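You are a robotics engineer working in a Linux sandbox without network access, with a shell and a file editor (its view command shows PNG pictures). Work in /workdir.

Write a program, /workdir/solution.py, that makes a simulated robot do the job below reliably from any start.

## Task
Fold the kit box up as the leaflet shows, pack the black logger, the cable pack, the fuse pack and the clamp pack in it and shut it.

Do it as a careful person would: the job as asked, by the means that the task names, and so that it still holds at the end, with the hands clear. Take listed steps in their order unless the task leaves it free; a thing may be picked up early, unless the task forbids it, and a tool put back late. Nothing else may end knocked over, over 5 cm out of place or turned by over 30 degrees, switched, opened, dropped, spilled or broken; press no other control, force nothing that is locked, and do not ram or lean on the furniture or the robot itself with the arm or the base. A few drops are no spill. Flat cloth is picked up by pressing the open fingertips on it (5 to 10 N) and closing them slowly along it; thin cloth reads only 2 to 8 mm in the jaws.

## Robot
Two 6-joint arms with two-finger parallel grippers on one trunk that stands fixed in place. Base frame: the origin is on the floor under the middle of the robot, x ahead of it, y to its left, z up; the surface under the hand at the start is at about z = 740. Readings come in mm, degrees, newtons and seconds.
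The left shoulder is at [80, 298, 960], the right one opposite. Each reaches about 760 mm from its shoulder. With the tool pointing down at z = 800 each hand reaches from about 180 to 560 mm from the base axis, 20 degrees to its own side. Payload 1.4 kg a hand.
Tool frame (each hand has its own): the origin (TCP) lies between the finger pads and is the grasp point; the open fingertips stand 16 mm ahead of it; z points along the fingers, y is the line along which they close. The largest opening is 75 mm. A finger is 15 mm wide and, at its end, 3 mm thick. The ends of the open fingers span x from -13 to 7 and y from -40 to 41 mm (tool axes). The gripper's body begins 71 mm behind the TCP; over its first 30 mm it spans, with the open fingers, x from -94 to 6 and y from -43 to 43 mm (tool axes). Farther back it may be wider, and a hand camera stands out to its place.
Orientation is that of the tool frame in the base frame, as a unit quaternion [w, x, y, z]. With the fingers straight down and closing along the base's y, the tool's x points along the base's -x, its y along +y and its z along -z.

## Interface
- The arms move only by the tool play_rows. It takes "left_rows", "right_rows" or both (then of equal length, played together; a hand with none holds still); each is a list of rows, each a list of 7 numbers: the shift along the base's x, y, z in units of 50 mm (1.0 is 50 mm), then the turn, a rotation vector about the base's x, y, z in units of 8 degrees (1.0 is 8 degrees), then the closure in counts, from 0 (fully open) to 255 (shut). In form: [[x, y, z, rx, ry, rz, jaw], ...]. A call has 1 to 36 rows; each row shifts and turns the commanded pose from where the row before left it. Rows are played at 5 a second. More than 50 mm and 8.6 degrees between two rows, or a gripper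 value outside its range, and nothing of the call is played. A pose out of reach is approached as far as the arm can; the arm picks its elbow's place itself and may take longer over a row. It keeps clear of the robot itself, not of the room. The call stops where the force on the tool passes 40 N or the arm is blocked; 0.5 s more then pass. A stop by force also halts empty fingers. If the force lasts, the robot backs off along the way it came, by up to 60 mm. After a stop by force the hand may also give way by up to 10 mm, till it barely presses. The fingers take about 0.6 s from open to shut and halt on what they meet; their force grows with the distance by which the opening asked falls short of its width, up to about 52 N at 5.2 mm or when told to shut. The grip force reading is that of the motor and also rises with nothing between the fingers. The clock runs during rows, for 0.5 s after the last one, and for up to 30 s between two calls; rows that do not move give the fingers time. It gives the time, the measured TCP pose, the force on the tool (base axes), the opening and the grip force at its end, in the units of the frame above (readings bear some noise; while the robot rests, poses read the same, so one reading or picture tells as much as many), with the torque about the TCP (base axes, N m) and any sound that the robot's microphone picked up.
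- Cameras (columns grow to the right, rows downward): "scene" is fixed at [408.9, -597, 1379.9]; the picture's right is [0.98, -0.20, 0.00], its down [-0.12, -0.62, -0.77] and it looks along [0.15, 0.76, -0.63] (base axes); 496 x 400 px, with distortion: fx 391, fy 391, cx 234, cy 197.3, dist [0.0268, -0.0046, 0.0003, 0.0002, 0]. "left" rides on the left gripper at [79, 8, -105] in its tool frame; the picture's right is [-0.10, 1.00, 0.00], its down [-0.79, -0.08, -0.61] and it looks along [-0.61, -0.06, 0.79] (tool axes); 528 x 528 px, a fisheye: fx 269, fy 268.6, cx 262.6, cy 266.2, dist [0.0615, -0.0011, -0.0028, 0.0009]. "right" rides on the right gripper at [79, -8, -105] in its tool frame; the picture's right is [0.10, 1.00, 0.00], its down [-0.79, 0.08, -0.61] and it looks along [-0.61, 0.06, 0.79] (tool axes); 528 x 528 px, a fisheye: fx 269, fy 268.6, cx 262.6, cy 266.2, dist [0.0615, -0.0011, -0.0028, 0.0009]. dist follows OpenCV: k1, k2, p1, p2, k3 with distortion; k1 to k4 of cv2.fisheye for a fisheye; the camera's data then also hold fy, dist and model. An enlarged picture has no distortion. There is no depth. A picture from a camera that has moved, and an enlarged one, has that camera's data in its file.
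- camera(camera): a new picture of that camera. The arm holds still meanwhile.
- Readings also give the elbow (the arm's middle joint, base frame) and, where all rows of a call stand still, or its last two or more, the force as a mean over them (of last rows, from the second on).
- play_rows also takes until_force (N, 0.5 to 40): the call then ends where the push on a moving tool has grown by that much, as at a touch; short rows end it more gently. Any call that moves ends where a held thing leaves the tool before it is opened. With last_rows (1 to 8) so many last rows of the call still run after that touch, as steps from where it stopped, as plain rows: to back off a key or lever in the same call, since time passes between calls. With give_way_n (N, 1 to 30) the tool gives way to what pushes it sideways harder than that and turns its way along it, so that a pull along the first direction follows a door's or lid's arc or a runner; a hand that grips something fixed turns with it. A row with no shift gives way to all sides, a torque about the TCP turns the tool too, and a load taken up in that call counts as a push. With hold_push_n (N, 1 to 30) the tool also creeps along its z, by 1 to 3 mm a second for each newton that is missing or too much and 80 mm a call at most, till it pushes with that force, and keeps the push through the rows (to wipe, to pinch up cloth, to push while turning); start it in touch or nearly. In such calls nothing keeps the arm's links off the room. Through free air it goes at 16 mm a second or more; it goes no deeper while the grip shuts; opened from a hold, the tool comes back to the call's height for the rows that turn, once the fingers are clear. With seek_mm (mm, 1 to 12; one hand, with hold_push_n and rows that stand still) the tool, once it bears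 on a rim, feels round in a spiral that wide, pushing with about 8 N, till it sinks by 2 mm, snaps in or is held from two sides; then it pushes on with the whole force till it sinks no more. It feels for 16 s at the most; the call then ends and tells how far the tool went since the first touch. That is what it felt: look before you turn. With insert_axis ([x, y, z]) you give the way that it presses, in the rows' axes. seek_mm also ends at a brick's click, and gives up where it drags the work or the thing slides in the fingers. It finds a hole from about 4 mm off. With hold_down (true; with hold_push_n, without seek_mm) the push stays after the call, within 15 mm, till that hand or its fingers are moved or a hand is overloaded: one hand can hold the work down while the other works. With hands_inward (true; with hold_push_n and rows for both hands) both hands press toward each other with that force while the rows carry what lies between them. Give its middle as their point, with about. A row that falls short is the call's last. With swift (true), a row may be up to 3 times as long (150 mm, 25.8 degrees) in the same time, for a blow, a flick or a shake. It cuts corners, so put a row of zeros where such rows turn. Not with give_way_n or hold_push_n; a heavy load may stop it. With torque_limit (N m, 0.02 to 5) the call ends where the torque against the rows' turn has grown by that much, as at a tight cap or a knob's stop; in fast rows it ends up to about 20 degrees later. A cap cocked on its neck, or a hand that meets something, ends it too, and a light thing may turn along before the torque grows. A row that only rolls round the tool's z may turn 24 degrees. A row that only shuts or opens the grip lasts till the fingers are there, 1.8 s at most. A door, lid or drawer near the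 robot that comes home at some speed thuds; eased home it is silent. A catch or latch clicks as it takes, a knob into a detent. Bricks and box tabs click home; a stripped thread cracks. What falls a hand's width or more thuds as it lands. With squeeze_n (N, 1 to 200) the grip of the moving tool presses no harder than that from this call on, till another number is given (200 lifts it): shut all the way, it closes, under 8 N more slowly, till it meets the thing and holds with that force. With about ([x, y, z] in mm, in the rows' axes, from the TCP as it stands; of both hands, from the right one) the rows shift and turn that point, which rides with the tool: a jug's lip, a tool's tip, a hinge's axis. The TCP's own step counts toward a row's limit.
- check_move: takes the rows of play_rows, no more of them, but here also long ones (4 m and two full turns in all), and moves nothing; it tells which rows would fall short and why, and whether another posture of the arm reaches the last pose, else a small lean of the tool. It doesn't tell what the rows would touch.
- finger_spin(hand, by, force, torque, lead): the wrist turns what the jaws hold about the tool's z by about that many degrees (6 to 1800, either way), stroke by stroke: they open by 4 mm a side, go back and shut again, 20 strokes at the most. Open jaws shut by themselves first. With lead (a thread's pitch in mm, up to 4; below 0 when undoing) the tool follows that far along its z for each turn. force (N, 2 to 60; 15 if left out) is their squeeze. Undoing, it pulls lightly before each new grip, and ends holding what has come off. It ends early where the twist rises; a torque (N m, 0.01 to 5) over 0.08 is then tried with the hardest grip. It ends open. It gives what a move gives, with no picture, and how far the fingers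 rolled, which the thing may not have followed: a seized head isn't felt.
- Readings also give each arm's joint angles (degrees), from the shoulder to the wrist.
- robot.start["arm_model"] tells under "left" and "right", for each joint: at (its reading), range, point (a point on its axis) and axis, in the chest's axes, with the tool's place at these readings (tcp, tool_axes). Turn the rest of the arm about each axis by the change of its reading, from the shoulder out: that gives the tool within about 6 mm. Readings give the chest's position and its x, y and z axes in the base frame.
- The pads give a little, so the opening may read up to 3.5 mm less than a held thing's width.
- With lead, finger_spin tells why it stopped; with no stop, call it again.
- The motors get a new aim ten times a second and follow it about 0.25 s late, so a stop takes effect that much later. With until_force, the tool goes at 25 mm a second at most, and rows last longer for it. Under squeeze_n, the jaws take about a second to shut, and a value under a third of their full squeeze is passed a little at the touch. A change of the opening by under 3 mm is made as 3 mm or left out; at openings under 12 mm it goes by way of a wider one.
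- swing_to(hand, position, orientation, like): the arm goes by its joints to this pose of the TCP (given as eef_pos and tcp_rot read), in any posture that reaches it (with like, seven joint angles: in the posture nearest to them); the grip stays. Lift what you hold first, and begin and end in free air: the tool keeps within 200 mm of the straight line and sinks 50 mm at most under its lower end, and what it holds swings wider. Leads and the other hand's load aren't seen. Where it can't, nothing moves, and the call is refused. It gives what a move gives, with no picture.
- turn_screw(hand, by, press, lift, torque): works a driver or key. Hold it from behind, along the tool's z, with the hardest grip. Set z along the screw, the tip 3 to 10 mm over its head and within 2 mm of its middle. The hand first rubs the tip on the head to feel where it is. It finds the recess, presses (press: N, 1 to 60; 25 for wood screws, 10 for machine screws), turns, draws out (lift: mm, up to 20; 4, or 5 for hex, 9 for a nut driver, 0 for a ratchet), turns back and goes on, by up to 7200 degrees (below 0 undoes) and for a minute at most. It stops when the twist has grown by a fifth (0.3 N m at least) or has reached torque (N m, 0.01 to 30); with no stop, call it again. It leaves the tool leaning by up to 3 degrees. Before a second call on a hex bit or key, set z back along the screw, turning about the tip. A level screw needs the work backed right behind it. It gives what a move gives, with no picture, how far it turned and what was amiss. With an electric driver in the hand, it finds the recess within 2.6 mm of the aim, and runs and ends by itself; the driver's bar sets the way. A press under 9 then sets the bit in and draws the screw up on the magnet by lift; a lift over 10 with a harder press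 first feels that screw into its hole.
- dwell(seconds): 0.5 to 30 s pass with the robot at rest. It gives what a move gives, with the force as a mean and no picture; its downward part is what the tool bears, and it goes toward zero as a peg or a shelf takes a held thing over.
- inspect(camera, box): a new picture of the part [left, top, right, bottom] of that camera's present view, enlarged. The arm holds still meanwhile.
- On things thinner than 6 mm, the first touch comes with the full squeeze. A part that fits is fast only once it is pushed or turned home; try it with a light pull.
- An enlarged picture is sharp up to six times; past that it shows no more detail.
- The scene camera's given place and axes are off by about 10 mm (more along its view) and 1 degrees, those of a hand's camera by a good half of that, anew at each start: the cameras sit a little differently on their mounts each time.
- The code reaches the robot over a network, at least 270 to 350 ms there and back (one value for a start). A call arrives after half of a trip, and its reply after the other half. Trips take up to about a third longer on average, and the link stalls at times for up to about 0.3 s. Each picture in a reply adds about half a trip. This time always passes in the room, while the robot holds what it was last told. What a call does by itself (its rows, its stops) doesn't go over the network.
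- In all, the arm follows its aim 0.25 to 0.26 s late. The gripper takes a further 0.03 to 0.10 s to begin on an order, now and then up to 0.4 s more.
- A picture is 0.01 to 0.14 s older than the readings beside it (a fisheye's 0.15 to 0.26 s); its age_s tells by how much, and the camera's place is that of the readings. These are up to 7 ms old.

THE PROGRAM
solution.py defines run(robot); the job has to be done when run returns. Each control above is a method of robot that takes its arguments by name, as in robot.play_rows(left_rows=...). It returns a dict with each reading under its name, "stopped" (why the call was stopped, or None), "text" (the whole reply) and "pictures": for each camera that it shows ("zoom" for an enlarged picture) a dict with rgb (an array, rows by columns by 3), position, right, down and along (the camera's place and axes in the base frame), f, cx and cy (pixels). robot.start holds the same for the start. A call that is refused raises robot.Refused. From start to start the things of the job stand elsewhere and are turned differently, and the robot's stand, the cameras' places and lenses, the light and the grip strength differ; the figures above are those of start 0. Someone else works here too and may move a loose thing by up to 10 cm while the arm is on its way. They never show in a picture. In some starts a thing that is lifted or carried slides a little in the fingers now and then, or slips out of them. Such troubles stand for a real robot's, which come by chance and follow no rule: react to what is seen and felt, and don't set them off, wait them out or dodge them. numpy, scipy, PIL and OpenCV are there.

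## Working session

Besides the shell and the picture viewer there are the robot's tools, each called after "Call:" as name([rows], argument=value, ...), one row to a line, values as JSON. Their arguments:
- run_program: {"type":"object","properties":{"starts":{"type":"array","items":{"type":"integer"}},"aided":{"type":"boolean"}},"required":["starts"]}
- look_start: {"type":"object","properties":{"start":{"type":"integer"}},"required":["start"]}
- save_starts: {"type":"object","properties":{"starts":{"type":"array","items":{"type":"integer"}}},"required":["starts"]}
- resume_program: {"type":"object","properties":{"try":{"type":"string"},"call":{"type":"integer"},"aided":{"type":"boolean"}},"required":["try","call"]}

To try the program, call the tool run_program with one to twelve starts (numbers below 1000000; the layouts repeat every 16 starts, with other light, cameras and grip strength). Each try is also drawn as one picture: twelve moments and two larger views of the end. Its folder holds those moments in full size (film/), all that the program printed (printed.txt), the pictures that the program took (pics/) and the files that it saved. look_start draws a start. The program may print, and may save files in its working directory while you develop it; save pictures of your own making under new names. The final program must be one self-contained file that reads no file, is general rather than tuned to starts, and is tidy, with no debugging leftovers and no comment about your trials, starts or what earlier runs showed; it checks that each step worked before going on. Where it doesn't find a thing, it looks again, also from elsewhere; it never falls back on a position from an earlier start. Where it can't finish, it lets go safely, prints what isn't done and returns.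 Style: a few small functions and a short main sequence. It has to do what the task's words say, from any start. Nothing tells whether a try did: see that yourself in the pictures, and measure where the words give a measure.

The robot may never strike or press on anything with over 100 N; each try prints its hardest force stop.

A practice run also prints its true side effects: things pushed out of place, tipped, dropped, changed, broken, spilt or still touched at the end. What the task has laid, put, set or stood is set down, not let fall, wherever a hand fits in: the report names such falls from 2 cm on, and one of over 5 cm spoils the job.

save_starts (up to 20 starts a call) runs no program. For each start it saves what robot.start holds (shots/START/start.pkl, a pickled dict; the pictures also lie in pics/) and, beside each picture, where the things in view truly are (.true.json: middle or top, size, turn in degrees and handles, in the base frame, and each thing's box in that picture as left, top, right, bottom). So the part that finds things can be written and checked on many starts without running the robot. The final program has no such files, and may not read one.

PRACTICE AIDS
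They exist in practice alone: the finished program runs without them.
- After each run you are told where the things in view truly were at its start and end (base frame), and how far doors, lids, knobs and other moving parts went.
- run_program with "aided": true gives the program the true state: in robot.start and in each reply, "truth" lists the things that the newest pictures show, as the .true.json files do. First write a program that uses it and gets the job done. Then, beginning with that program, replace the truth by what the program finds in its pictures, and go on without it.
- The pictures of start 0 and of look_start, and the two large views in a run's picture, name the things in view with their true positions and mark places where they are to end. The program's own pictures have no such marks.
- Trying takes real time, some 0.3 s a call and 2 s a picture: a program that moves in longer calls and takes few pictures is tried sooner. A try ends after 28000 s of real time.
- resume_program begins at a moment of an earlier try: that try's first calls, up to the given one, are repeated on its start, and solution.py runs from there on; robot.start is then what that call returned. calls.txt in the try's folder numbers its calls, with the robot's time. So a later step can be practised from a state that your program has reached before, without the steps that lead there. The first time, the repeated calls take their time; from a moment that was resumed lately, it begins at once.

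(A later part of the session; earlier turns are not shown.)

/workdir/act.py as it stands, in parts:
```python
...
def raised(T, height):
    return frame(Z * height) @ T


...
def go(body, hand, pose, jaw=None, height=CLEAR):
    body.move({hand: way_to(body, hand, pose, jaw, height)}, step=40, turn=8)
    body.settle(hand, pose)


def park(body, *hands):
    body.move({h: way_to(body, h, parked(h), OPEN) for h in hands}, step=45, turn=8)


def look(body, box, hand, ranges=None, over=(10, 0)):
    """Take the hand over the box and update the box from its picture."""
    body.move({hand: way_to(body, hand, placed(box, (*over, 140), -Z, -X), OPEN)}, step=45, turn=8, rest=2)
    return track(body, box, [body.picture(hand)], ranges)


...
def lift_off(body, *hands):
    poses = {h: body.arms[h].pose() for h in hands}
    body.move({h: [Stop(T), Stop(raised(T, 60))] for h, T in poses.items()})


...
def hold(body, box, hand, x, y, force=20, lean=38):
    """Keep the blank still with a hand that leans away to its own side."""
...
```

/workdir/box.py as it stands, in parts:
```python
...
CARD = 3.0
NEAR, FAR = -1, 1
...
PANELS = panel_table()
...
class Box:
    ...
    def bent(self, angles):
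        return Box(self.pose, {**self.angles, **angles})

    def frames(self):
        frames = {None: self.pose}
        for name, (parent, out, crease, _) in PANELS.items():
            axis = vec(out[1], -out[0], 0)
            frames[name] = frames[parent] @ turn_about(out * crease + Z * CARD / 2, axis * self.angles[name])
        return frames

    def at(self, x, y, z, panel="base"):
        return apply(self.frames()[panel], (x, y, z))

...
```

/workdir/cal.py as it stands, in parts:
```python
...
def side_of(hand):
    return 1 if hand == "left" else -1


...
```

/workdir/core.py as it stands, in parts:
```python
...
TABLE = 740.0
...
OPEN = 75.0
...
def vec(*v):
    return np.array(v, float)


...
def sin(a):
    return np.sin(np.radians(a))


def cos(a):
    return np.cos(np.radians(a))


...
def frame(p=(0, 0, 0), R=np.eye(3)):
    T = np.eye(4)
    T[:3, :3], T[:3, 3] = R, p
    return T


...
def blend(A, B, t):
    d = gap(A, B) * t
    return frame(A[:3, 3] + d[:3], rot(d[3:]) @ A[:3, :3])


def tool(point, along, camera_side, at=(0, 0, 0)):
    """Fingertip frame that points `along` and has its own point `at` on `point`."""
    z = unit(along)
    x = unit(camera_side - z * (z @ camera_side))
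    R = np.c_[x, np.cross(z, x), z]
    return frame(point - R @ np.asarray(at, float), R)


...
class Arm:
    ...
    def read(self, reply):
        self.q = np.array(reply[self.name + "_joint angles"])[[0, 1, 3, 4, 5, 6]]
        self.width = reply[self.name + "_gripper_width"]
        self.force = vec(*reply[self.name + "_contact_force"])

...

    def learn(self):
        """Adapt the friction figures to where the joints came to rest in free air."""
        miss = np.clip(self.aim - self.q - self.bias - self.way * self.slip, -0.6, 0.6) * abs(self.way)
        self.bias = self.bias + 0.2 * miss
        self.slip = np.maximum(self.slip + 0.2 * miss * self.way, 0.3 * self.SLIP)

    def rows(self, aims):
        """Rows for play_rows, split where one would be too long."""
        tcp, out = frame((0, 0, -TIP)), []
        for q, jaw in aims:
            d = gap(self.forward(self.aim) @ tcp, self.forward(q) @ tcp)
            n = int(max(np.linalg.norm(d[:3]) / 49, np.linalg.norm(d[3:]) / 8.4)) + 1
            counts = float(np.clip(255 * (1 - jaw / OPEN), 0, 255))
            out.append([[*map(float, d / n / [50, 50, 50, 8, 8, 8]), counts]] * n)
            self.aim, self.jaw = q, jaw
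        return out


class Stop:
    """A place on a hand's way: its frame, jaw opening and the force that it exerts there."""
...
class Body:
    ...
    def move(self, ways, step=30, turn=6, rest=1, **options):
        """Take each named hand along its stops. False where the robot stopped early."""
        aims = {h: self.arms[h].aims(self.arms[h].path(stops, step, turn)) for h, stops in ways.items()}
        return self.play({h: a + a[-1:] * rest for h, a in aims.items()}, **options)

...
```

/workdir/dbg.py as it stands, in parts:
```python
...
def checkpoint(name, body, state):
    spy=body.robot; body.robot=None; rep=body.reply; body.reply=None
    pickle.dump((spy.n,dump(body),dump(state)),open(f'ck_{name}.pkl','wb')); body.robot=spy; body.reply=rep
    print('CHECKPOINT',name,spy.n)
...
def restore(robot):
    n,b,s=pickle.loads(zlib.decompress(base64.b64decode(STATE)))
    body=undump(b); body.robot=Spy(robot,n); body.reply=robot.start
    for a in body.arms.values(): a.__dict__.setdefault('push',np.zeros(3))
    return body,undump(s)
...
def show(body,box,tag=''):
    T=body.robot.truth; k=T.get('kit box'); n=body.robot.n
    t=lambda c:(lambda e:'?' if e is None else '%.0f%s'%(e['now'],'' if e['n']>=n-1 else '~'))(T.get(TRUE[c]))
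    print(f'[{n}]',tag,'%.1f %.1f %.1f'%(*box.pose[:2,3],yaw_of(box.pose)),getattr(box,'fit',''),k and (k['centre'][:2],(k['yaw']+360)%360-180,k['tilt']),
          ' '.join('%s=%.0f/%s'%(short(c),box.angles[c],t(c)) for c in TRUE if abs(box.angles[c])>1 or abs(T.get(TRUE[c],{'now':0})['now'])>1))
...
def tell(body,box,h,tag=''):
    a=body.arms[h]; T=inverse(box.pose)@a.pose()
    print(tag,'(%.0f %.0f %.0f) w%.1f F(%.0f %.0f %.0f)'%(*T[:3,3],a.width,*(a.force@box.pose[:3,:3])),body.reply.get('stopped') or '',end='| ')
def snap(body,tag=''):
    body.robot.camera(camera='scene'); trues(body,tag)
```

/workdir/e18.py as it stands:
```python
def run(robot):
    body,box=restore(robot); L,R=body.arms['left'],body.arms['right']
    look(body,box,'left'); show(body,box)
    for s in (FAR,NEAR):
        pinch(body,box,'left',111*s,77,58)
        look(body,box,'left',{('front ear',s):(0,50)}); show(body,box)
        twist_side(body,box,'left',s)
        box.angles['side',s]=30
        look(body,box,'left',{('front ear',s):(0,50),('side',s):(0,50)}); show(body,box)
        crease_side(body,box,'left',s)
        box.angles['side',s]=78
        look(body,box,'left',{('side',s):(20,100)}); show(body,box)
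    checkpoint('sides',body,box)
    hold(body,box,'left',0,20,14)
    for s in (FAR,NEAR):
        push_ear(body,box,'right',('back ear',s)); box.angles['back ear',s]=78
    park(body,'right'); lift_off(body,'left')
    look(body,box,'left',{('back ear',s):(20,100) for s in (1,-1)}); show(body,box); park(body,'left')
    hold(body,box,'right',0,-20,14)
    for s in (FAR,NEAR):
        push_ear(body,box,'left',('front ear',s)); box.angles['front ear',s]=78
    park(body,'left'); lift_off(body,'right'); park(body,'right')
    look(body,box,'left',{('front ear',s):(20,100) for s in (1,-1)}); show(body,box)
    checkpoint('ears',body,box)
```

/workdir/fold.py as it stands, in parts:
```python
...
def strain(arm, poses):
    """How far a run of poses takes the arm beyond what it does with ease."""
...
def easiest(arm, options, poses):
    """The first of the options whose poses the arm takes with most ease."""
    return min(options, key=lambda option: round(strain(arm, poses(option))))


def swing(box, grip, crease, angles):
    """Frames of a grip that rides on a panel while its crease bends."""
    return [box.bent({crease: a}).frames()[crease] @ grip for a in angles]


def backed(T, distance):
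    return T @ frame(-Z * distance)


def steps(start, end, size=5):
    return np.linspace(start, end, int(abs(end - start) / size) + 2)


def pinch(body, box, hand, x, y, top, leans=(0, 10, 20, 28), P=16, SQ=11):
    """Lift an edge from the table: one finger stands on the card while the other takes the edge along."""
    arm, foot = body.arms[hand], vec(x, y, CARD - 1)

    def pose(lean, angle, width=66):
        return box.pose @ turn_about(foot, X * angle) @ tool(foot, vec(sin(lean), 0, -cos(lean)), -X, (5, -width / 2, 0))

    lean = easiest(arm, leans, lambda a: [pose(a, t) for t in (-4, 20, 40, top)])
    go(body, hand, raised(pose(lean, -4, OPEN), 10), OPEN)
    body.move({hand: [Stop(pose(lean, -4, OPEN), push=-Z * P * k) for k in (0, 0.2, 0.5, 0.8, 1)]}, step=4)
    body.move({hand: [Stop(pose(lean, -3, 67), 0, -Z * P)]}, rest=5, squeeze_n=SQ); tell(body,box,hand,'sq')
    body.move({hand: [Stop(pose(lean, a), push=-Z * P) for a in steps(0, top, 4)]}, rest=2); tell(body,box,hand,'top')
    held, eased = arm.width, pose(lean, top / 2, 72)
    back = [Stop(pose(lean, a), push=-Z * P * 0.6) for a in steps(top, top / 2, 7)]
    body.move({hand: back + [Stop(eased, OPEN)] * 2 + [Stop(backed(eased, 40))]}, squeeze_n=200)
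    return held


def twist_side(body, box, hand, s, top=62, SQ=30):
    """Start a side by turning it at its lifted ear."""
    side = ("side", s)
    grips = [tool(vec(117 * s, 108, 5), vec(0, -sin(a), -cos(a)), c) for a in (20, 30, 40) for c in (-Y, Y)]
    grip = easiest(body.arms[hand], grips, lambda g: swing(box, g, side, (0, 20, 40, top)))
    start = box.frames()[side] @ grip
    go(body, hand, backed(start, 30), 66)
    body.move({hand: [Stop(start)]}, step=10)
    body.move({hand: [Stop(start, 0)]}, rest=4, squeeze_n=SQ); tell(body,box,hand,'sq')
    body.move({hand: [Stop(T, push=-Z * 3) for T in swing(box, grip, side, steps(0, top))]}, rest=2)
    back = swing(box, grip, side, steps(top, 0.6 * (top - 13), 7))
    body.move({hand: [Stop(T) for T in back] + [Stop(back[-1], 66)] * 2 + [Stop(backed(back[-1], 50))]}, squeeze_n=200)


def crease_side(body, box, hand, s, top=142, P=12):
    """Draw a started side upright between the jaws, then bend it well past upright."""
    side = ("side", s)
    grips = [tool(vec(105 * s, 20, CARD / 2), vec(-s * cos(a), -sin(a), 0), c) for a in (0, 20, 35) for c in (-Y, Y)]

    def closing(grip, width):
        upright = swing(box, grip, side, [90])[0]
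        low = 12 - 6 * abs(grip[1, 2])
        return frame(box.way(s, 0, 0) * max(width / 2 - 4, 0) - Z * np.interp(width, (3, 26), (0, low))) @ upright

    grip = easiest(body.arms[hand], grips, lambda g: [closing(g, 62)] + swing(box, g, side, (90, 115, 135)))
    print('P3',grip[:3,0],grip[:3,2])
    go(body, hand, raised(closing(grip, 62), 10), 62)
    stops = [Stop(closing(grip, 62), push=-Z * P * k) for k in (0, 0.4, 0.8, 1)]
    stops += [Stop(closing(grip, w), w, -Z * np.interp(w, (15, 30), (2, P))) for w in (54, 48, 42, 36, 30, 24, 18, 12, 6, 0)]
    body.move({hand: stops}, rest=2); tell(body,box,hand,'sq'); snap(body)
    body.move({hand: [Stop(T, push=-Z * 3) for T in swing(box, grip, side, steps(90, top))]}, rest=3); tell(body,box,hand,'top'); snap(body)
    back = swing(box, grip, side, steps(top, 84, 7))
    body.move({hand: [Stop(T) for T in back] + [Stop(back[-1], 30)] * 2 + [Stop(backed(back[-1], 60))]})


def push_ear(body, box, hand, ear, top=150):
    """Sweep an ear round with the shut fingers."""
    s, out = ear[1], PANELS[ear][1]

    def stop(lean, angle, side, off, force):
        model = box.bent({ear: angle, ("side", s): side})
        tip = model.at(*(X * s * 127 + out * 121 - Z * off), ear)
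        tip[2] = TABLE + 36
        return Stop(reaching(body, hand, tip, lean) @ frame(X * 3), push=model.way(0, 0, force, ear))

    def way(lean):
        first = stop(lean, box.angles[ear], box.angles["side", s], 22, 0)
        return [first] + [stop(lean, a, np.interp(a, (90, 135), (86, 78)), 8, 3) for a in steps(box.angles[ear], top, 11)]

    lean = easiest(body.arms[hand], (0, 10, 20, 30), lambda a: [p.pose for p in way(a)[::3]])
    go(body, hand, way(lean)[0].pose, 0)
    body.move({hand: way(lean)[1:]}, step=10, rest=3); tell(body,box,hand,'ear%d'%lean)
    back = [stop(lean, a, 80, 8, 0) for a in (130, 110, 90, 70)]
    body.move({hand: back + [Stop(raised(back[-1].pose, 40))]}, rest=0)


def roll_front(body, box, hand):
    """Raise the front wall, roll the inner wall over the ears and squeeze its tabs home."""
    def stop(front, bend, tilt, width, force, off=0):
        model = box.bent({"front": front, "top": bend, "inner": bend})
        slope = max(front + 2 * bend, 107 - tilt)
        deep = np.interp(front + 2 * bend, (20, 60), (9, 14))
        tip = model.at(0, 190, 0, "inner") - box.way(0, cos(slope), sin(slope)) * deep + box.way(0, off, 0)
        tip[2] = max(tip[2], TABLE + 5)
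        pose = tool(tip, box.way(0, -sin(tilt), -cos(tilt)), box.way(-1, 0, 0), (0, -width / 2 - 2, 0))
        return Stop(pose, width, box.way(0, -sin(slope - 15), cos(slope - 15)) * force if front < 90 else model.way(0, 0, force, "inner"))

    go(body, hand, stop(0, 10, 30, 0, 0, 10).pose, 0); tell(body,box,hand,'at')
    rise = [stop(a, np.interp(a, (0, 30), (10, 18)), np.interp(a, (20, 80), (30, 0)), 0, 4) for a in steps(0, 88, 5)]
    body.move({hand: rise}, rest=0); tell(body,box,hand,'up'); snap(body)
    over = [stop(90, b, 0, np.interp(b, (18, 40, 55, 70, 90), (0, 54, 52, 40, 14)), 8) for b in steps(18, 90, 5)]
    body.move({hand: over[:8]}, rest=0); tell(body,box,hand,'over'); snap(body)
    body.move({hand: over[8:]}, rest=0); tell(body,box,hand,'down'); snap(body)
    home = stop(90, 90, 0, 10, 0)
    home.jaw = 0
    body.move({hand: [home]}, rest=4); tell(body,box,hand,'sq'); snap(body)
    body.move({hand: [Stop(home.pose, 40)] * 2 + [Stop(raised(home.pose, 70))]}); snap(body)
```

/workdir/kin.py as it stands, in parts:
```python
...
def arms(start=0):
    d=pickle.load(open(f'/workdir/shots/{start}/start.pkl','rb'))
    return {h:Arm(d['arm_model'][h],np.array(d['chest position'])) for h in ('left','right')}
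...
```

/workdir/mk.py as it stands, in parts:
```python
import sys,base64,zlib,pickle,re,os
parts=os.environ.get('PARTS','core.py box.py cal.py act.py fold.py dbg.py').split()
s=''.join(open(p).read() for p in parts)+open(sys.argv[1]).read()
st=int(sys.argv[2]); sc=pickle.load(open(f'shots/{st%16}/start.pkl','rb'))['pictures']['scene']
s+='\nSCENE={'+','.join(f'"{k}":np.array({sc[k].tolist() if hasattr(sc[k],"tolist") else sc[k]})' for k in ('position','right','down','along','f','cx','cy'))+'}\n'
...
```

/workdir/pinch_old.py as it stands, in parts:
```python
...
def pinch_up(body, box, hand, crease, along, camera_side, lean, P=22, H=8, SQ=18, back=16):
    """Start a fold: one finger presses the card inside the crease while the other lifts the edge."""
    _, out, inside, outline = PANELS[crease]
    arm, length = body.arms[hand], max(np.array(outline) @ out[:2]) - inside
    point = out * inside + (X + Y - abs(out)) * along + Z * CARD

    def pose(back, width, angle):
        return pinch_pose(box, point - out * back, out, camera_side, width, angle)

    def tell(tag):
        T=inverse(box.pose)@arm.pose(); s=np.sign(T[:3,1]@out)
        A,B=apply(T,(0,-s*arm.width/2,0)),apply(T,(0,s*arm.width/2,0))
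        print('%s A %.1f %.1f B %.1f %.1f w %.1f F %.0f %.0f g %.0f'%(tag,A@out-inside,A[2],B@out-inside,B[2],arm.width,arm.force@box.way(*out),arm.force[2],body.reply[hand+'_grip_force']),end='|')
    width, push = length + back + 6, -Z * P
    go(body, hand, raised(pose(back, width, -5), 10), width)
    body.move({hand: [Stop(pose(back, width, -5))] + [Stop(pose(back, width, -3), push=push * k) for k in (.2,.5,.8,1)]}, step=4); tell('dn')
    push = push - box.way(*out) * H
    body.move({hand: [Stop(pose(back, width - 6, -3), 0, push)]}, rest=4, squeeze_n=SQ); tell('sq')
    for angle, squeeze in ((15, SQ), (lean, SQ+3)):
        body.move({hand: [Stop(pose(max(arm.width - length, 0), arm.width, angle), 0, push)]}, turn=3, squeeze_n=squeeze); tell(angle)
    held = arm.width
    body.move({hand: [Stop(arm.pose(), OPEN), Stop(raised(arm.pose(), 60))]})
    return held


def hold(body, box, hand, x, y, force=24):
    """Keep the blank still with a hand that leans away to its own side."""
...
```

```bash
cd /workdir; python3 - <<'E'
s=open('fold.py').read()
s=s.replace("""    body.move({hand: [Stop(pose(lean, -4, OPEN), push=-Z * P * k) for k in (0, 0.2, 0.5, 0.8, 1)]}, step=4)
    body.move({hand: [Stop(pose(lean, -3, 67), 0, -Z * P)]}, rest=5, squeeze_n=SQ); tell(body,box,hand,'sq')
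    body.move({hand: [Stop(pose(lean, a), push=-Z * P) for a in steps(0, top, 4)]}, rest=2); tell(body,box,hand,'top')
""","""    stops = [Stop(pose(lean, -4, w), w, -Z * 3) for w in (OPEN, OPEN, 70, 65, 65)]
    body.move({hand: stops + [Stop(pose(lean, -4), push=-Z * P * k) for k in (0.5, 0.8, 1)]}, step=4); tell(body,box,hand,'dn')
    angles = np.r_[-4, -4, -3:4, steps(5, top, 4)]
    body.move({hand: [Stop(pose(lean, -4), 0, -Z * P)] + [Stop(pose(lean, a), push=-Z * P) for a in angles]}, rest=2, squeeze_n=SQ); tell(body,box,hand,'top'); snap(body)
""")
s=s.replace("""    grips = [tool(vec(117 * s, 108, 5), vec(0, -sin(a), -cos(a)), c) for a in (20, 30, 40) for c in (-Y, Y)]
""","""    grips = [tool(vec(117 * s, 112, 4), vec(0, -sin(a), -cos(a)), Y, (6, 0, 0)) for a in (20, 30)]
""")
s=s.replace("""    body.move({hand: [Stop(start)]}, step=10)
    body.move({hand: [Stop(start, 0)]}, rest=4""","""    body.move({hand: [Stop(start), Stop(start, push=-Z * 3)]}, step=10)
    body.move({hand: [Stop(start, 0, -Z * 3)]}, rest=4""")
s=s.replace("c) for a in (0, 20, 35) for c in (-Y, Y)]","Y) for a in (0, 20, 35)]").replace("top=142, P=12","top=140, P=15")
s=s.replace("swing(box, grip, side, steps(0, top))]}, rest=2)","swing(box, grip, side, steps(0, top))]}, rest=2); tell(body,box,hand,'top'); snap(body)")
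open('fold.py','w').write(s)
s=open('e18.py').read()
s=s.replace("        pinch(body,box,'left',111*s,77,58)\n","        if pinch(body,box,'left',111*s,77,58)<45: return\n")
open('e18.py','w').write(s)
E
python3 mk.py e18.py 13 runs/028_start13/ck_placed.pkl
```

```text
resume runs/028_start13 call 69
```

Call:
resume_program(try="runs/028_start13", call=69, aided=true)

```text
start 13: the program ran to its end; ended at 419 s after 110 calls; force stops 1, the hardest at 40 N; side effects: none; picture: runs/032_start13/film.png
truly, at the start (base frame, mm): kit box middle [443.0, 120.0, 741.0], turned -173.0 degrees; black logger middle [343.0, -296.0, 749.0], turned 59.0 degrees; kit box inside top [443.0, 119.0, 743.0], turned -173.0 degrees; cable pack middle [537.0, -328.0, 749.0], turned 2.0 degrees; fuse pack middle [352.0, 429.0, 748.0], turned 20.0 degrees; clamp pack middle [482.0, 400.0, 749.0], turned -171.0 degrees; kit box right front ear middle [315.0, 218.0, 741.0], turned to -0.0 degrees (shut 90.0, open 0.0); kit box right side middle [328.0, 107.0, 741.0], turned to 0.0 degrees (shut 90.0, open 0.0); kit box right back ear middle [341.0, -3.0, 741.0], turned to 0.0 degrees (shut 90.0, open 0.0); kit box right lid wing middle [364.0, -111.0, 741.0], turned to 0.0 degrees (shut 90.0, open 0.0); kit box front wall middle [430.0, 231.0, 741.0], turned to -0.0 degrees (shut 90.0, open 0.0); kit box wall top middle [427.0, 258.0, 741.0], turned to -0.0 degrees (shut 90.0, open 0.0); kit box inner wall middle [423.0, 286.0, 741.0], turned to -0.0 degrees (shut 90.0, open 0.0); kit box back wall middle [456.0, 10.0, 741.0], turned to -0.0 degrees (shut 90.0, open 0.0); kit box lid middle [468.0, -96.0, 741.0], turned to 0.0 degrees (shut 90.0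, open 0.0); kit box lid flap middle [480.0, -196.0, 741.0], turned to 0.0 degrees (shut 90.0, open 0.0)
truly, at the end (base frame, mm): kit box middle [392.0, 76.0, 741.0], turned 174.0 degrees; black logger middle [343.0, -305.0, 749.0], turned 57.0 degrees; kit box inside top [392.0, 74.0, 743.0], turned 174.0 degrees; cable pack middle [537.0, -328.0, 749.0], turned 2.0 degrees; fuse pack middle [352.0, 429.0, 748.0], turned 20.0 degrees; clamp pack middle [482.0, 400.0, 749.0], turned -171.0 degrees; kit box left side middle [494.0, 65.0, 764.0], turned to 63.6 degrees (shut 90.0, open 0.0); kit box left back ear middle [461.0, -19.0, 776.0], turned to 81.3 degrees (shut 90.0, open 0.0); kit box left front ear middle [477.0, 153.0, 776.0], turned to 86.1 degrees (shut 90.0, open 0.0); kit box right side middle [296.0, 86.0, 765.0], turned to 76.2 degrees (shut 90.0, open 0.0); kit box right front ear middle [332.0, 176.0, 772.0], turned to 68.9 degrees (shut 90.0, open 0.0); kit box back wall middle [381.0, -35.0, 742.0], turned to 0.0 degrees (shut 90.0, open 0.0); kit box front wall middle [404.0, 187.0, 742.0], turned to 0.0 degrees (shut 90.0, open 0.0); kit box right back ear middle [284.0, -24.0, 765.0], turned to -0.2 degrees (shut 90.0, open 0.0); kit box wall top middle [407.0, 214.0, 742.0], turned to 0.1 degrees (shut 90.0, open 0.0); kit box inner wall middle [410.0, 242.0, 742.0], turned to 1.1 degrees (shut 90.0, open 0.0)
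truly, parts that move: kit box right front ear turns from 90 (shut) to 0 (open) degrees: -0 at the start, -5.3 to 127.4 on the way, 68.9 at the end; kit box right side turns from 90 (shut) to 0 (open) degrees: 0 at the start, -0.1 to 138.9 on the way, 76.2 at the end; kit box right back ear turns from 90 (shut) to 0 (open) degrees: 0 at the start, -5.6 to 8.9 on the way, -0.2 at the end; kit box right lid wing turns from 90 (shut) to 0 (open) degrees: 0 at the start, 0 to 0.8 on the way, 0.7 at the end; kit box front wall turns from 90 (shut) to 0 (open) degrees: -0 at the start, -0.1 to 0.4 on the way, 0 at the end; kit box wall top turns from 90 (shut) to 0 (open) degrees: -0 at the start, -0.2 to 0.5 on the way, 0.1 at the end; kit box inner wall turns from 90 (shut) to 0 (open) degrees: -0 at the start, -0 to 1.2 on the way, 1.1 at the end; kit box back wall turns from 90 (shut) to 0 (open) degrees: -0 at the start, -0.3 to 0.3 on the way, 0 at the end
[71]  379.9 97.9 1.1 (194, 241) ([384.0, 94.0], 0.0, 0) 
dn (114 117 3) w64.8 F(0 -2 18) | top (114 98 31) w53.2 F(-2 3 13) | [78]  ([383.0, 98.0, 742.0], 0.0, 0) fe+=62
[81]  378.8 96.1 -3.7 (158, 216) ([383.0, 91.0], -4.0, 0) fe+=10/12
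sq (117 107 7) w42.6 F(-4 1 2) | top (97 107 29) w42.4 F(0 0 4) | [89]  ([378.0, 91.0, 741.0], -5.0, 0) s+=62 fe+=10
[92]  388.7 92.0 -4.6 (192, 239) ([392.0, 88.0], -5.0, 0) s+=31/31 fe+=12/13
P3 [0. 1. 0.] [-1. -0.  0.]
sq (87 23 12) w2.1 F(1 -1 -1) | [98]  ([388.0, 90.0, 745.0], -5.0, 1) s+=87 fe+=14
top (69 20 8) w3.8 F(-6 2 22) | [100]  ([371.0, 93.0, 741.0], -7.0, 0) inner=1 s+=130
[103]  396.5 88.0 -3.9 (184, 227) ([399.0, 84.0], -5.0, 0) inner=0/1 s-=0/1 s+=71/71 fe+=12/12
dn (-102 114 2) w65.0 F(1 -2 19) | top (-103 98 31) w54.9 F(-0 4 11) | [110]  ([397.0, 84.0, 742.0], -5.0, 0) inner=1 fe-=62 s+=71 fe+=12
[113]  388.6 84.8 -3.8 (151, 179) ([391.0, 79.0], -5.0, 0) inner=0/1 fe-=12/14 s+=72/71 fe+=13/12
sq (-117 109 7) w42.6 F(0 1 6) | top (-92 105 26) w42.6 F(-2 0 6) | [121]  ([409.0, 74.0, 741.0], -3.0, 0) s-=52 fe-=13 s+=71 fe+=12
[124]  390.2 82.3 -4.6 (179, 219) ([393.0, 78.0], -5.0, 0) s-=28/26 fe-=11/14 s+=71/70 fe+=14/12
P3 [0.3 0.9 0. ] [ 0.9 -0.3  0. ]
TEXT 129 ['stopped in row 8 (left hand): the force on the tool passed its limit at 40 N (the readings are from after the stop); the commanded pose is now the measured one'] []
sq (-114 21 14) w36.0 F(-0 -0 1) stopped in row 8 (left hand): the force on the tool passed its limit at 40 N (the readings are from after the stop); the commanded pose is now the measured one| [130]  ([399.0, 77.0, 741.0], -5.0, 0) s-=26 fe-=15 s+=70 fe+=12
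top (-78 15 29) w2.0 F(-0 1 11) | [132]  ([382.0, 75.0, 741.0], -2.0, 0) inner=1 s-=139 fe-=-5 be-=-6 s+=70 fe+=12
[135]  387.1 83.7 -5.1 (170, 200) ([391.0, 77.0], -6.0, 0) inner=0/1 s-=77/76 fe-=8/7 be-=0/-1 s+=71/70 fe+=14/12
CHECKPOINT sides 135
ear10 (82 -52 42) w0.0 F(-5 -5 1) | TEXT 151 ['right hand out of reach, approached as far as the arm can: row 15 (row 15: the arm would meet the other arm; short by 7.0 mm and 1.0 degrees)'] []
ear0 (-91 -110 49) w0.0 F(-5 -17 5) | [156]  389.2 81.7 -5.2 (179, 210) ([392.0, 77.0], -6.0, 0) inner=0/1 s-=76/76 fe-=8/7 be-=2/-0 s+=63/62 fe+=12/12 be+=81/81
ear0 (79 51 34) w0.0 F(-6 3 0) | ear0 (-79 73 36) w0.0 F(6 8 3) | [179]  389.8 79.3 -5.2 (181, 215) ([392.0, 76.0], -6.0, 0) inner=0/1 s-=77/76 fe-=70/69 be-=1/-0 s+=64/64 fe+=87/86 be+=82/81
CHECKPOINT ears 179
```

```bash
cd /workdir; ls runs/032_start13/film; grep -n "^1[45][0-9]" runs/032_start13/calls.txt | cut -c1-150 | sed -n 5,16p
```

```text
00_152s.png
01_175s.png
02_188s.png
03_199s.png
04_223s.png
05_242s.png
06_270s.png
07_294s.png
08_305s.png
09_340s.png
10_379s.png
11_419s.png
144:144 335.0 s play_rows
145:145 339.9 s play_rows
146:146 342.0 s play_rows
147:147 345.1 s play_rows
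148:148 346.3 s play_rows
149:149 347.5 s play_rows
150:150 348.8 s play_rows
151:151 352.6 s play_rows
152:152 354.8 s play_rows
153:153 357.7 s play_rows
154:154 359.7 s play_rows
155:155 364.3 s play_rows
```

```bash
cd /workdir; python3 - <<'E'
s=open('fold.py').read()
a=s.index("    held, eased = arm.width"); b=s.index("def twist_side")
s=s[:a]+'''    held = arm.width
    body.move({hand: [Stop(pose(lean, top, 70), 70)] * 2 + [Stop(backed(pose(lean, top, 70), 40))]})
    return held


'''+s[b:]
s=s.replace("[Stop(backed(back[-1], 50))]}, squeeze_n=200)","[Stop(backed(back[-1], 50))]})")
a=s.index("def crease_side"); b=s.index("def roll_front")
s=s[:a]+'''def crease_side(body, box, hand, s, top=140, depth=18):
    """Draw a started side upright between the jaws, then bend it well past upright."""
    side, start = ("side", s), 28

    def stop(lean, angle, clear=0):
        steep = max(angle, np.interp(angle, (start, 70), (75, 90)))
        width = depth * sin(steep - angle) / cos(steep - angle) + CARD + 2 * clear
        R = box.bent({side: steep}).frames()[side][:3, :3] @ tool(0 * Z, vec(-s * cos(lean), -sin(lean), 0), Y)[:3, :3]
        edge = box.bent({side: angle}).at(s * (140.8 - depth * (angle > 90)), 20, 0, side)
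        up, out = box.way(s * cos(steep), 0, sin(steep)), box.way(s * sin(steep), 0, -cos(steep))
        return Stop(frame(edge - up * depth * (angle <= 90) + out * (clear - width / 2), R), width if angle < 88 else 0, -Z * 2)

    lean = easiest(body.arms[hand], (0, 20, 35), lambda a: [stop(a, t).pose for t in (start, 90, 115, 135)])
    go(body, hand, raised(stop(lean, start, 8).pose, 5), 42)
    body.move({hand: [stop(lean, start, 8)] * 2 + [stop(lean, a) for a in np.r_[start, start:91:7.75]]}, squeeze_n=200); tell(body,box,hand,'sq%d'%lean); snap(body)
    body.move({hand: [stop(lean, a) for a in steps(90, top)]}, rest=3); tell(body,box,hand,'top'); snap(body)
    back = [stop(lean, a).pose for a in steps(top, 90, 7)]
    body.move({hand: [Stop(T) for T in back] + [Stop(back[-1], 36)] * 2 + [Stop(backed(back[-1], 50))]})


def turn_ear(body, box, hand, ear, top=142):
    """Take an ear by its faces from above and roll it in."""
    s, out = ear[1], PANELS[ear][1]
    upright = box.bent({("side", s): 87})
    options = [(tool(X * s * 120 + out * 115 + Z * CARD / 2, -X * s, out * c), a) for a in (5, 20, 35) for c in (1, -1)]
    grip, first = easiest(body.arms[hand], options, lambda o: swing(upright, o[0], ear, (o[1], 60, 100, top - 10)))
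    poses = swing(upright, grip, ear, steps(first, top, 7))
    print('ear',first,grip[1,0],strain(body.arms[hand],poses))
    start = poses[0].copy()
    start[:3, 3] = box.at(*(X * s * 132 + out * 115 + Z * CARD / 2), ear) * [1, 1, 0] + Z * start[2, 3]
    go(body, hand, start, 44)
    body.move({hand: [Stop(blend(start, poses[0], t), 44 * (1 - t)) for t in (0.3, 0.6, 1, 1, 1)] + [Stop(T) for T in poses]}, turn=8, rest=3, squeeze_n=200); tell(body,box,hand,'top'); snap(body)
    back = swing(upright, grip, ear, steps(top, 85, 7))
    body.move({hand: [Stop(T) for T in back] + [Stop(back[-1], 30)] * 2 + [Stop(raised(back[-1], 50))]}, turn=8, rest=0)


'''+s[b:]
open('fold.py','w').write(s)
s=open('e18.py').read()
s=s.replace("push_ear","turn_ear").replace("hold(body,box,'left',0,20,14)","hold(body,box,'left',0,110,10)").replace("hold(body,box,'right',0,-20,14)","hold(body,box,'right',0,-110,10)")
open('e18.py','w').write(s)
E
python3 mk.py e18.py 13 runs/028_start13/ck_placed.pkl
```

```text
resume runs/028_start13 call 69
```

Call:
resume_program(try="runs/028_start13", call=69, aided=true)

```text
start 13: the program ran to its end; ended at 434 s after 110 calls; force stops 1, the hardest at 40 N; side effects: none; picture: runs/033_start13/film.png
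truly, at the start (base frame, mm): kit box middle [443.0, 120.0, 741.0], turned -173.0 degrees; black logger middle [343.0, -296.0, 749.0], turned 59.0 degrees; kit box inside top [443.0, 119.0, 743.0], turned -173.0 degrees; cable pack middle [537.0, -328.0, 749.0], turned 2.0 degrees; fuse pack middle [352.0, 429.0, 748.0], turned 20.0 degrees; clamp pack middle [482.0, 400.0, 749.0], turned -171.0 degrees; kit box right front ear middle [315.0, 218.0, 741.0], turned to -0.0 degrees (shut 90.0, open 0.0); kit box right side middle [328.0, 107.0, 741.0], turned to 0.0 degrees (shut 90.0, open 0.0); kit box right back ear middle [341.0, -3.0, 741.0], turned to 0.0 degrees (shut 90.0, open 0.0); kit box right lid wing middle [364.0, -111.0, 741.0], turned to 0.0 degrees (shut 90.0, open 0.0); kit box front wall middle [430.0, 231.0, 741.0], turned to -0.0 degrees (shut 90.0, open 0.0); kit box wall top middle [427.0, 258.0, 741.0], turned to -0.0 degrees (shut 90.0, open 0.0); kit box inner wall middle [423.0, 286.0, 741.0], turned to -0.0 degrees (shut 90.0, open 0.0); kit box back wall middle [456.0, 10.0, 741.0], turned to -0.0 degrees (shut 90.0, open 0.0); kit box lid middle [468.0, -96.0, 741.0], turned to 0.0 degrees (shut 90.0, open 0.0); kit box lid flap middle [480.0, -196.0, 741.0], turned to 0.0 degrees (shut 90.0, open 0.0)
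truly, at the end (base frame, mm): kit box middle [390.0, 80.0, 741.0], turned 174.0 degrees; black logger middle [342.0, -306.0, 749.0], turned 61.0 degrees; kit box inside top [390.0, 78.0, 743.0], turned 174.0 degrees; cable pack middle [537.0, -328.0, 749.0], turned 2.0 degrees; fuse pack middle [352.0, 429.0, 748.0], turned 20.0 degrees; clamp pack middle [482.0, 400.0, 749.0], turned -171.0 degrees; kit box left side middle [487.0, 69.0, 765.0], turned to 75.6 degrees (shut 90.0, open 0.0); kit box left back ear middle [452.0, -19.0, 772.0], turned to 73.1 degrees (shut 90.0, open 0.0); kit box left front ear middle [469.0, 162.0, 772.0], turned to 76.0 degrees (shut 90.0, open 0.0); kit box right side middle [293.0, 90.0, 765.0], turned to 74.4 degrees (shut 90.0, open 0.0); kit box right back ear middle [309.0, -2.0, 772.0], turned to 77.6 degrees (shut 90.0, open 0.0); kit box right front ear middle [329.0, 177.0, 773.0], turned to 75.8 degrees (shut 90.0, open 0.0); kit box back wall middle [379.0, -31.0, 742.0], turned to 0.0 degrees (shut 90.0, open 0.0); kit box front wall middle [402.0, 190.0, 742.0], turned to 0.1 degrees (shut 90.0, open 0.0); kit box wall top middle [405.0, 218.0, 742.0], turned to 0.5 degrees (shut 90.0, open 0.0); kit box inner wall middle [407.0, 245.0, 742.0], turned to 0.9 degrees (shut 90.0, open 0.0)
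truly, parts that move: kit box right front ear turns from 90 (shut) to 0 (open) degrees: -0 at the start, -1 to 139.9 on the way, 75.8 at the end; kit box right side turns from 90 (shut) to 0 (open) degrees: 0 at the start, -0.1 to 135.8 on the way, 74.4 at the end; kit box right back ear turns from 90 (shut) to 0 (open) degrees: 0 at the start, -1.7 to 143.2 on the way, 77.6 at the end; kit box right lid wing turns from 90 (shut) to 0 (open) degrees: 0 at the start, 0 to 0.8 on the way, 0.7 at the end; kit box front wall turns from 90 (shut) to 0 (open) degrees: -0 at the start, -0.3 to 0.3 on the way, 0.1 at the end; kit box wall top turns from 90 (shut) to 0 (open) degrees: -0 at the start, -0 to 0.9 on the way, 0.5 at the end; kit box inner wall turns from 90 (shut) to 0 (open) degrees: -0 at the start, -0 to 1.4 on the way, 0.9 at the end; kit box back wall turns from 90 (shut) to 0 (open) degrees: -0 at the start, -0.5 to 0.2 on the way, 0 at the end
0, 99.0, 742.0], -1.0, 0) fe+=62
[81]  380.5 102.1 0.0 (170, 232) ([383.0, 98.0], -1.0, 0) fe+=31/29
sq (116 109 7) w42.8 F(4 1 1) | top (98 107 29) w42.7 F(-1 1 6) | [89]  ([380.0, 97.0, 742.0], -2.0, 0) s+=63 fe+=28
[92]  387.5 98.4 -1.8 (180, 231) ([391.0, 94.0], -2.0, 0) s-=0/1 s+=32/31 fe+=33/28
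sq35 (91 20 34) w5.0 F(4 1 1) | [98]  ([385.0, 97.0, 741.0], -2.0, 0) s+=81 fe+=28
top (64 15 26) w2.1 F(1 1 5) | [100]  ([387.0, 91.0, 742.0], -1.0, 0) inner=1 be-=1 s+=138 fe+=-4 be+=-5
[103]  391.5 98.6 0.2 (167, 228) ([396.0, 94.0], 0.0, 0) inner=0/1 be-=0/1 s+=77/76 fe+=33/8 be+=0/-1
dn (-105 114 2) w64.7 F(1 -0 19) | top (-105 97 32) w53.1 F(-1 4 10) | [109]  ([395.0, 94.0, 742.0], -1.0, 0) inner=1 fe-=62 be-=1 s+=76 fe+=8 be+=-1~
[112]  393.3 99.1 0.1 (145, 200) ([395.0, 93.0], -1.0, 0) inner=0/1 fe-=40/29 be-=0/1 s+=77/76 fe+=33/8 be+=0/-1
sq (-119 108 7) w42.6 F(-1 3 6) | top (-89 104 26) w42.6 F(-3 0 6) | [120]  ([414.0, 88.0, 741.0], 0.0, 0) inner=1 s-=53 fe-=22 be-=1 s+=75 fe+=8 be+=-1~
[123]  393.7 98.0 -0.1 (164, 218) ([397.0, 93.0], -1.0, 0) inner=0/1 s-=27/26 fe-=44/23 be-=0/1 s+=76/75 fe+=33/8 be+=0/-1
sq20 (-82 15 39) w3.9 F(-2 -1 4) | [127]  ([415.0, 85.0, 741.0], 1.0, 0) s-=81 fe-=23 be-=1 s+=75 fe+=8 be+=-1
top (-60 15 29) w2.0 F(-3 0 5) | [129]  ([405.0, 83.0, 741.0], -1.0, 0) s-=136 be-=-2 s+=75 fe+=8 be+=-1
[132]  392.5 91.4 -0.6 (159, 199) ([395.0, 85.0], -1.0, 0) s-=75/74 fe-=44/11 be-=0/-1 s+=75/75 fe+=33/8 be+=0/-1
CHECKPOINT sides 132
ear 5 -1.0 31.335639544470734
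top (61 -62 28) w2.2 F(0 -0 2) | [142]  ([393.0, 83.0, 741.0], -3.0, 0) s-=74 fe-=11 be-=-1~ s+=84 fe+=8 be+=135
ear 35 1.0 3.7555021057439655e-05
top (-83 -57 34) w2.1 F(-4 -1 1) | [149]  ([389.0, 82.0, 741.0], -4.0, 0) s-=87 fe-=11 be-=143 s+=76 fe+=8 be+=73
[154]  386.2 86.3 -3.3 (149, 196) ([389.0, 82.0], -4.0, 0) s-=75/74 fe-=44/11 be-=85/78 s+=76/76 fe+=33/8 be+=74/73
ear 5 1.0 8.370478408425966e-05
TEXT 161 ['stopped in row 17 (right hand): the force on the tool passed its limit at 40 N (the readings are from after the stop); the commanded pose is now the measured one'] []
top (78 59 42) w2.0 F(4 -1 -1) | [166]  ([388.0, 75.0, 742.0], -4.0, 0) s-=74 fe-=11~ be-=78 s+=87 fe+=141 be+=73
ear 5 -1.0 6.816175039834107e-05
top (-67 56 42) w2.0 F(2 -2 -2) | [173]  ([393.0, 79.0, 743.0], -6.0, 1) s-=84 fe-=140 be-=78 s+=76 fe+=76~ be+=73
[179]  387.0 83.0 -5.3 (180, 213) ([390.0, 80.0], -6.0, 0) s-=75/74 fe-=77/76 be-=85/78 s+=76/76 fe+=77/76 be+=74/73
CHECKPOINT ears 179
```

```bash
cd /workdir; sed -n 153,167p runs/033_start13/calls.txt | cut -c1-100 | tr '\n' ';'; ls runs/033_start13/film runs/033_start13/pics | tr '\n' ' '
```

```text
153 370.0 s play_rows;154 370.3 s camera;155 373.9 s play_rows;156 378.1 s play_rows;157 379.3 s play_rows;158 380.5 s play_rows;159 381.8 s play_rows;160 384.0 s play_rows;161 388.4 s play_rows;162 389.6 s play_rows;163 390.9 s play_rows;164 392.1 s play_rows;165 398.8 s play_rows;166 399.2 s camera;167 402.9 s play_rows;runs/033_start13/film: 00_152s.png 01_175s.png 02_198s.png 03_214s.png 04_226s.png 05_268s.png 06_292s.png 07_317s.png 08_338s.png 09_356s.png 10_399s.png 11_434s.png  runs/033_start13/pics: 099_left.json 099_left.png 108_scene.json 108_scene.png 111_left.json 111_left.png 121_scene.json 121_scene.png 124_left.json 124_left.png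 131_scene.json 131_scene.png 133_scene.json 133_scene.png 136_left.json 136_left.png 143_scene.json 143_scene.png 146_left.json 146_left.png 155_scene.json 155_scene.png 158_left.json 158_left.png 163_scene.json 163_scene.png 165_scene.json 165_scene.png 168_left.json 168_left.png 180_scene.json 180_scene.png 188_scene.json 188_scene.png 193_left.json 193_left.png 207_scene.json 207_scene.png 214_scene.json 214_scene.png 220_left.json 220_left.png 
```

```bash
cd /workdir
python3 - <<'E'
s=open('core.py').read()
old=s[s.index("    def learn(self):"):s.index("    def rows(self, aims):")]
new='''    def learn(self):
        """Adapt the friction figures and the assumed command to where the joints came to rest in free air."""
        lag, slack = self.aim - self.q - self.bias - self.way * self.slip, 0.5 + self.slip * (self.way == 0)
        self.aim = self.aim - (lag - np.clip(lag, -slack, slack))
        miss = np.clip(lag, -0.5, 0.5) * abs(self.way)
        self.bias = self.bias + 0.2 * miss
        self.slip = np.maximum(self.slip + 0.2 * miss * self.way, 0.3 * self.SLIP)
        if abs(lag - np.clip(lag, -slack, slack)).max() > 0.3: print('RESYNC',self.name,lag,end=' ')

'''
open('core.py','w').write(s.replace(old,new))
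E
cat > e19.py <<'E'
def run(robot):
    body,box=restore(robot); L,R=body.arms['left'],body.arms['right']
    print(L.bias,L.slip,R.bias,R.slip)
    if pinch(body,box,'left',0,121,44,leans=(22,),P=18,SQ=12)<45: return
    snap(body)
    box.angles.update(top=10,inner=10)
    look(body,box,'left',{'top':(0,20),'inner':(0,20)}); show(body,box); park(body,'left')
    checkpoint('lifted',body,box)
    hold(body,box,'right',0,-20,22); tell(body,box,'right','hold')
    roll_front(body,box,'left')
    tell(body,box,'right','hold')
    park(body,'left'); lift_off(body,'right'); park(body,'right')
    box.angles.update(front=90,top=90,inner=90)
    for s in (1,-1): box.angles.update({('side',s):90,('front ear',s):90})
    look(body,box,'left'); show(body,box)
    checkpoint('front',body,box)
E
python3 mk.py e19.py 13 runs/033_start13/ck_ears.pkl
```

```text
resume runs/033_start13 call 179
```

Call:
resume_program(try="runs/033_start13", call=179, aided=true)

```text
start 13: the program ran to its end; ended at 506 s after 36 calls; force stops 1, the hardest at 40 N; side effects: none; picture: runs/034_start13/film.png
truly, at the start (base frame, mm): kit box middle [443.0, 120.0, 741.0], turned -173.0 degrees; black logger middle [343.0, -296.0, 749.0], turned 59.0 degrees; kit box inside top [443.0, 119.0, 743.0], turned -173.0 degrees; cable pack middle [537.0, -328.0, 749.0], turned 2.0 degrees; fuse pack middle [352.0, 429.0, 748.0], turned 20.0 degrees; clamp pack middle [482.0, 400.0, 749.0], turned -171.0 degrees; kit box right front ear middle [315.0, 218.0, 741.0], turned to -0.0 degrees (shut 90.0, open 0.0); kit box right side middle [328.0, 107.0, 741.0], turned to 0.0 degrees (shut 90.0, open 0.0); kit box right back ear middle [341.0, -3.0, 741.0], turned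 to 0.0 degrees (shut 90.0, open 0.0); kit box right lid wing middle [364.0, -111.0, 741.0], turned to 0.0 degrees (shut 90.0, open 0.0); kit box front wall middle [430.0, 231.0, 741.0], turned to -0.0 degrees (shut 90.0, open 0.0); kit box wall top middle [427.0, 258.0, 741.0], turned to -0.0 degrees (shut 90.0, open 0.0); kit box inner wall middle [423.0, 286.0, 741.0], turned to -0.0 degrees (shut 90.0, open 0.0); kit box back wall middle [456.0, 10.0, 741.0], turned to -0.0 degrees (shut 90.0, open 0.0); kit box lid middle [468.0, -96.0, 741.0], turned to 0.0 degrees (shut 90.0, open 0.0); kit box lid flap middle [480.0, -196.0, 741.0], turned to 0.0 degrees (shut 90.0, open 0.0)
truly, at the end (base frame, mm): kit box middle [390.0, 75.0, 741.0], turned 174.0 degrees; black logger middle [342.0, -306.0, 749.0], turned 61.0 degrees; kit box inside top [390.0, 73.0, 743.0], turned 174.0 degrees; cable pack middle [537.0, -328.0, 749.0], turned 2.0 degrees; fuse pack middle [352.0, 429.0, 748.0], turned 20.0 degrees; clamp pack middle [482.0, 400.0, 749.0], turned -171.0 degrees; kit box inner wall middle [403.0, 190.0, 811.0], turned to 29.6 degrees (shut 90.0, open 0.0); kit box left side middle [487.0, 64.0, 765.0], turned to 75.9 degrees (shut 90.0, open 0.0); kit box left back ear middle [452.0, -24.0, 772.0], turned to 72.9 degrees (shut 90.0, open 0.0); kit box left front ear middle [469.0, 156.0, 772.0], turned to 77.4 degrees (shut 90.0, open 0.0); kit box wall top middle [403.0, 191.0, 784.0], turned to 12.7 degrees (shut 90.0, open 0.0); kit box right back ear middle [309.0, -6.0, 772.0], turned to 77.4 degrees (shut 90.0, open 0.0); kit box right side middle [293.0, 85.0, 765.0], turned to 74.3 degrees (shut 90.0, open 0.0); kit box front wall middle [401.0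, 175.0, 761.0], turned to 53.4 degrees (shut 90.0, open 0.0); kit box right front ear middle [330.0, 172.0, 773.0], turned to 76.3 degrees (shut 90.0, open 0.0); kit box back wall middle [379.0, -36.0, 742.0], turned to 0.1 degrees (shut 90.0, open 0.0)
truly, parts that move: kit box right front ear turns from 90 (shut) to 0 (open) degrees: -0 at the start, -1 to 139.9 on the way, 76.3 at the end; kit box right side turns from 90 (shut) to 0 (open) degrees: 0 at the start, -0.1 to 135.8 on the way, 74.3 at the end; kit box right back ear turns from 90 (shut) to 0 (open) degrees: 0 at the start, -1.7 to 143.2 on the way, 77.4 at the end; kit box right lid wing turns from 90 (shut) to 0 (open) degrees: 0 at the start, 0 to 0.8 on the way, 0.7 at the end; kit box front wall turns from 90 (shut) to 0 (open) degrees: -0 at the start, -0.3 to 96.7 on the way, 53.4 at the end; kit box wall top turns from 90 (shut) to 0 (open) degrees: -0 at the start, -0 to 28.8 on the way, 12.7 at the end; kit box inner wall turns from 90 (shut) to 0 (open) degrees: -0 at the start, -0 to 57 on the way, 29.6 at the end; kit box back wall turns from 90 (shut) to 0 (open) degrees: -0 at the start, -0.5 to 0.2 on the way, 0.1 at the end
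[-0.3 -0.   0.1 -0.7  0.  -0.1] [0.7 1.9 1.1 1.7 1.1 1. ] [ 0.  -0.  -0.4  0.1 -0.   0.1] [0.4 1.4 0.9 1.4 1.  0.9]
RESYNC left [ 0.1  1.5 -0.1 -1.8 -0.7 -0.5] RESYNC left [ 0.4  0.   0.3 -1.1 -0.3 -0.3] dn (1 161 3) w65.0 F(2 -0 19) | top (3 151 24) w47.7 F(0 3 13) | [186]  ([390.0, 79.0, 742.0], -6.0, 0) top=22 inner=29 s-=74 fe-=76 be-=78 s+=76 fe+=76 be+=73
[188]  ([390.0, 74.0, 742.0], -6.0, 0) top=6 inner=9 s-=74 fe-=76 be-=78 s+=76 fe+=76 be+=73
[190]  386.9 77.9 -5.2 (173, 201) ([390.0, 74.0], -6.0, 0) top=6/6 inner=10/9 s-=75/74 fe-=76/76 be-=85/78 s+=75/76 fe+=76/76 be+=74/73
CHECKPOINT lifted 191
RESYNC right [ 0.   0.1  0.3 -0.9 -0.9 -0.8] hold (-6 -18 4) w29.8 F(-1 -2 25) | RESYNC left [-0.1  0.3  0.   1.2  0.7 -0.4] at (3 197 8) w0.0 F(-1 -0 2) | up (2 61 88) w0.0 F(-3 3 1) | [202]  ([390.0, 74.0, 741.0], -6.0, 0) front=93 top=17 inner=21 s-=71 fe-=100 be-=78 s+=72 fe+=100 be+=73
over (2 64 65) w53.8 F(1 -2 18) | [204]  ([390.0, 74.0, 741.0], -6.0, 0) front=97 top=24 inner=49 s-=74 fe-=117 be-=77 s+=74 fe+=117 be+=73
down (2 69 59) w27.6 F(-1 -7 22) | [206]  ([390.0, 74.0, 741.0], -6.0, 0) front=92 top=25 inner=57 s-=75 fe-=114 be-=77 s+=76 fe+=114 be+=73
sq (2 70 57) w4.6 F(-0 -0 24) | [208]  ([390.0, 75.0, 741.0], -6.0, 0) front=95 top=29 inner=52 s-=77 fe-=118 be-=77 s+=77 fe+=118 be+=73
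[210]  ([390.0, 75.0, 741.0], -6.0, 0) front=65 top=13 inner=30 s-=74 fe-=81 be-=77 s+=76 fe+=82 be+=73
hold (-6 -18 4) w30.0 F(-2 -3 26) | [215]  388.2 77.9 -5.3 (130, 216) ([390.0, 75.0], -6.0, 0) front=89/53 top=90/13 inner=90/30 s-=75/74 fe-=90/76 be-=85/77 s+=76/76 fe+=90/77 be+=75/73
CHECKPOINT front 215
```

```bash
cd /workdir; cat >> fold.py <<'E'
def hold_side(body, box, hand, s, y, force=15, lean=30):
    """Keep the box still and one side upright, with a hand that leans away to its own side."""
    away = side_of(hand)

    def pose(angle):
        spot = box.bent({("side", s): angle}).at(s * 132, y, CARD / 2, ("side", s)) * [1, 1, 0] + Z * (TABLE + 26)
        return tool(spot, box.way(0, -sin(lean) * away, -cos(lean)), box.way(0, away, 0))

    go(body, hand, pose(box.angles["side", s]), 40)
    stops = [Stop(pose(a), w) for a, w in ((82, 26), (88, 12), (91, 0), (91, 0), (91, 0))]
    body.move({hand: stops + [Stop(pose(91), push=-Z * force * k) for k in (0.3, 0.6, 1)]}, squeeze_n=200)


def let_go(body, hand, jaw=40):
    here = body.arms[hand].pose()
    body.move({hand: [Stop(here), Stop(here, jaw), Stop(here), Stop(backed(here, 60))]})


E
sed -i 's/(20, 60), (9, 14))/(20, 60), (9, 17))/' fold.py
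cat > e19.py <<'E'
def run(robot):
    body,box=restore(robot); L,R=body.arms['left'],body.arms['right']
    for a in (L,R): a.slip=a.SLIP.copy(); a.bias*=0.3
    hold_side(body,box,'right',NEAR,-10); tell(body,box,'right','hold')
    roll_front(body,box,'left')
    tell(body,box,'right','hold')
    park(body,'left'); let_go(body,'right'); park(body,'right')
    box.angles.update(front=90,top=90,inner=90)
    for s in (1,-1): box.angles.update({('side',s):90,('front ear',s):90})
    look(body,box,'left'); show(body,box)
    checkpoint('front',body,box)
E
python3 mk.py e19.py 13 runs/034_start13/ck_lifted.pkl
```

```text
resume runs/034_start13 call 191
```

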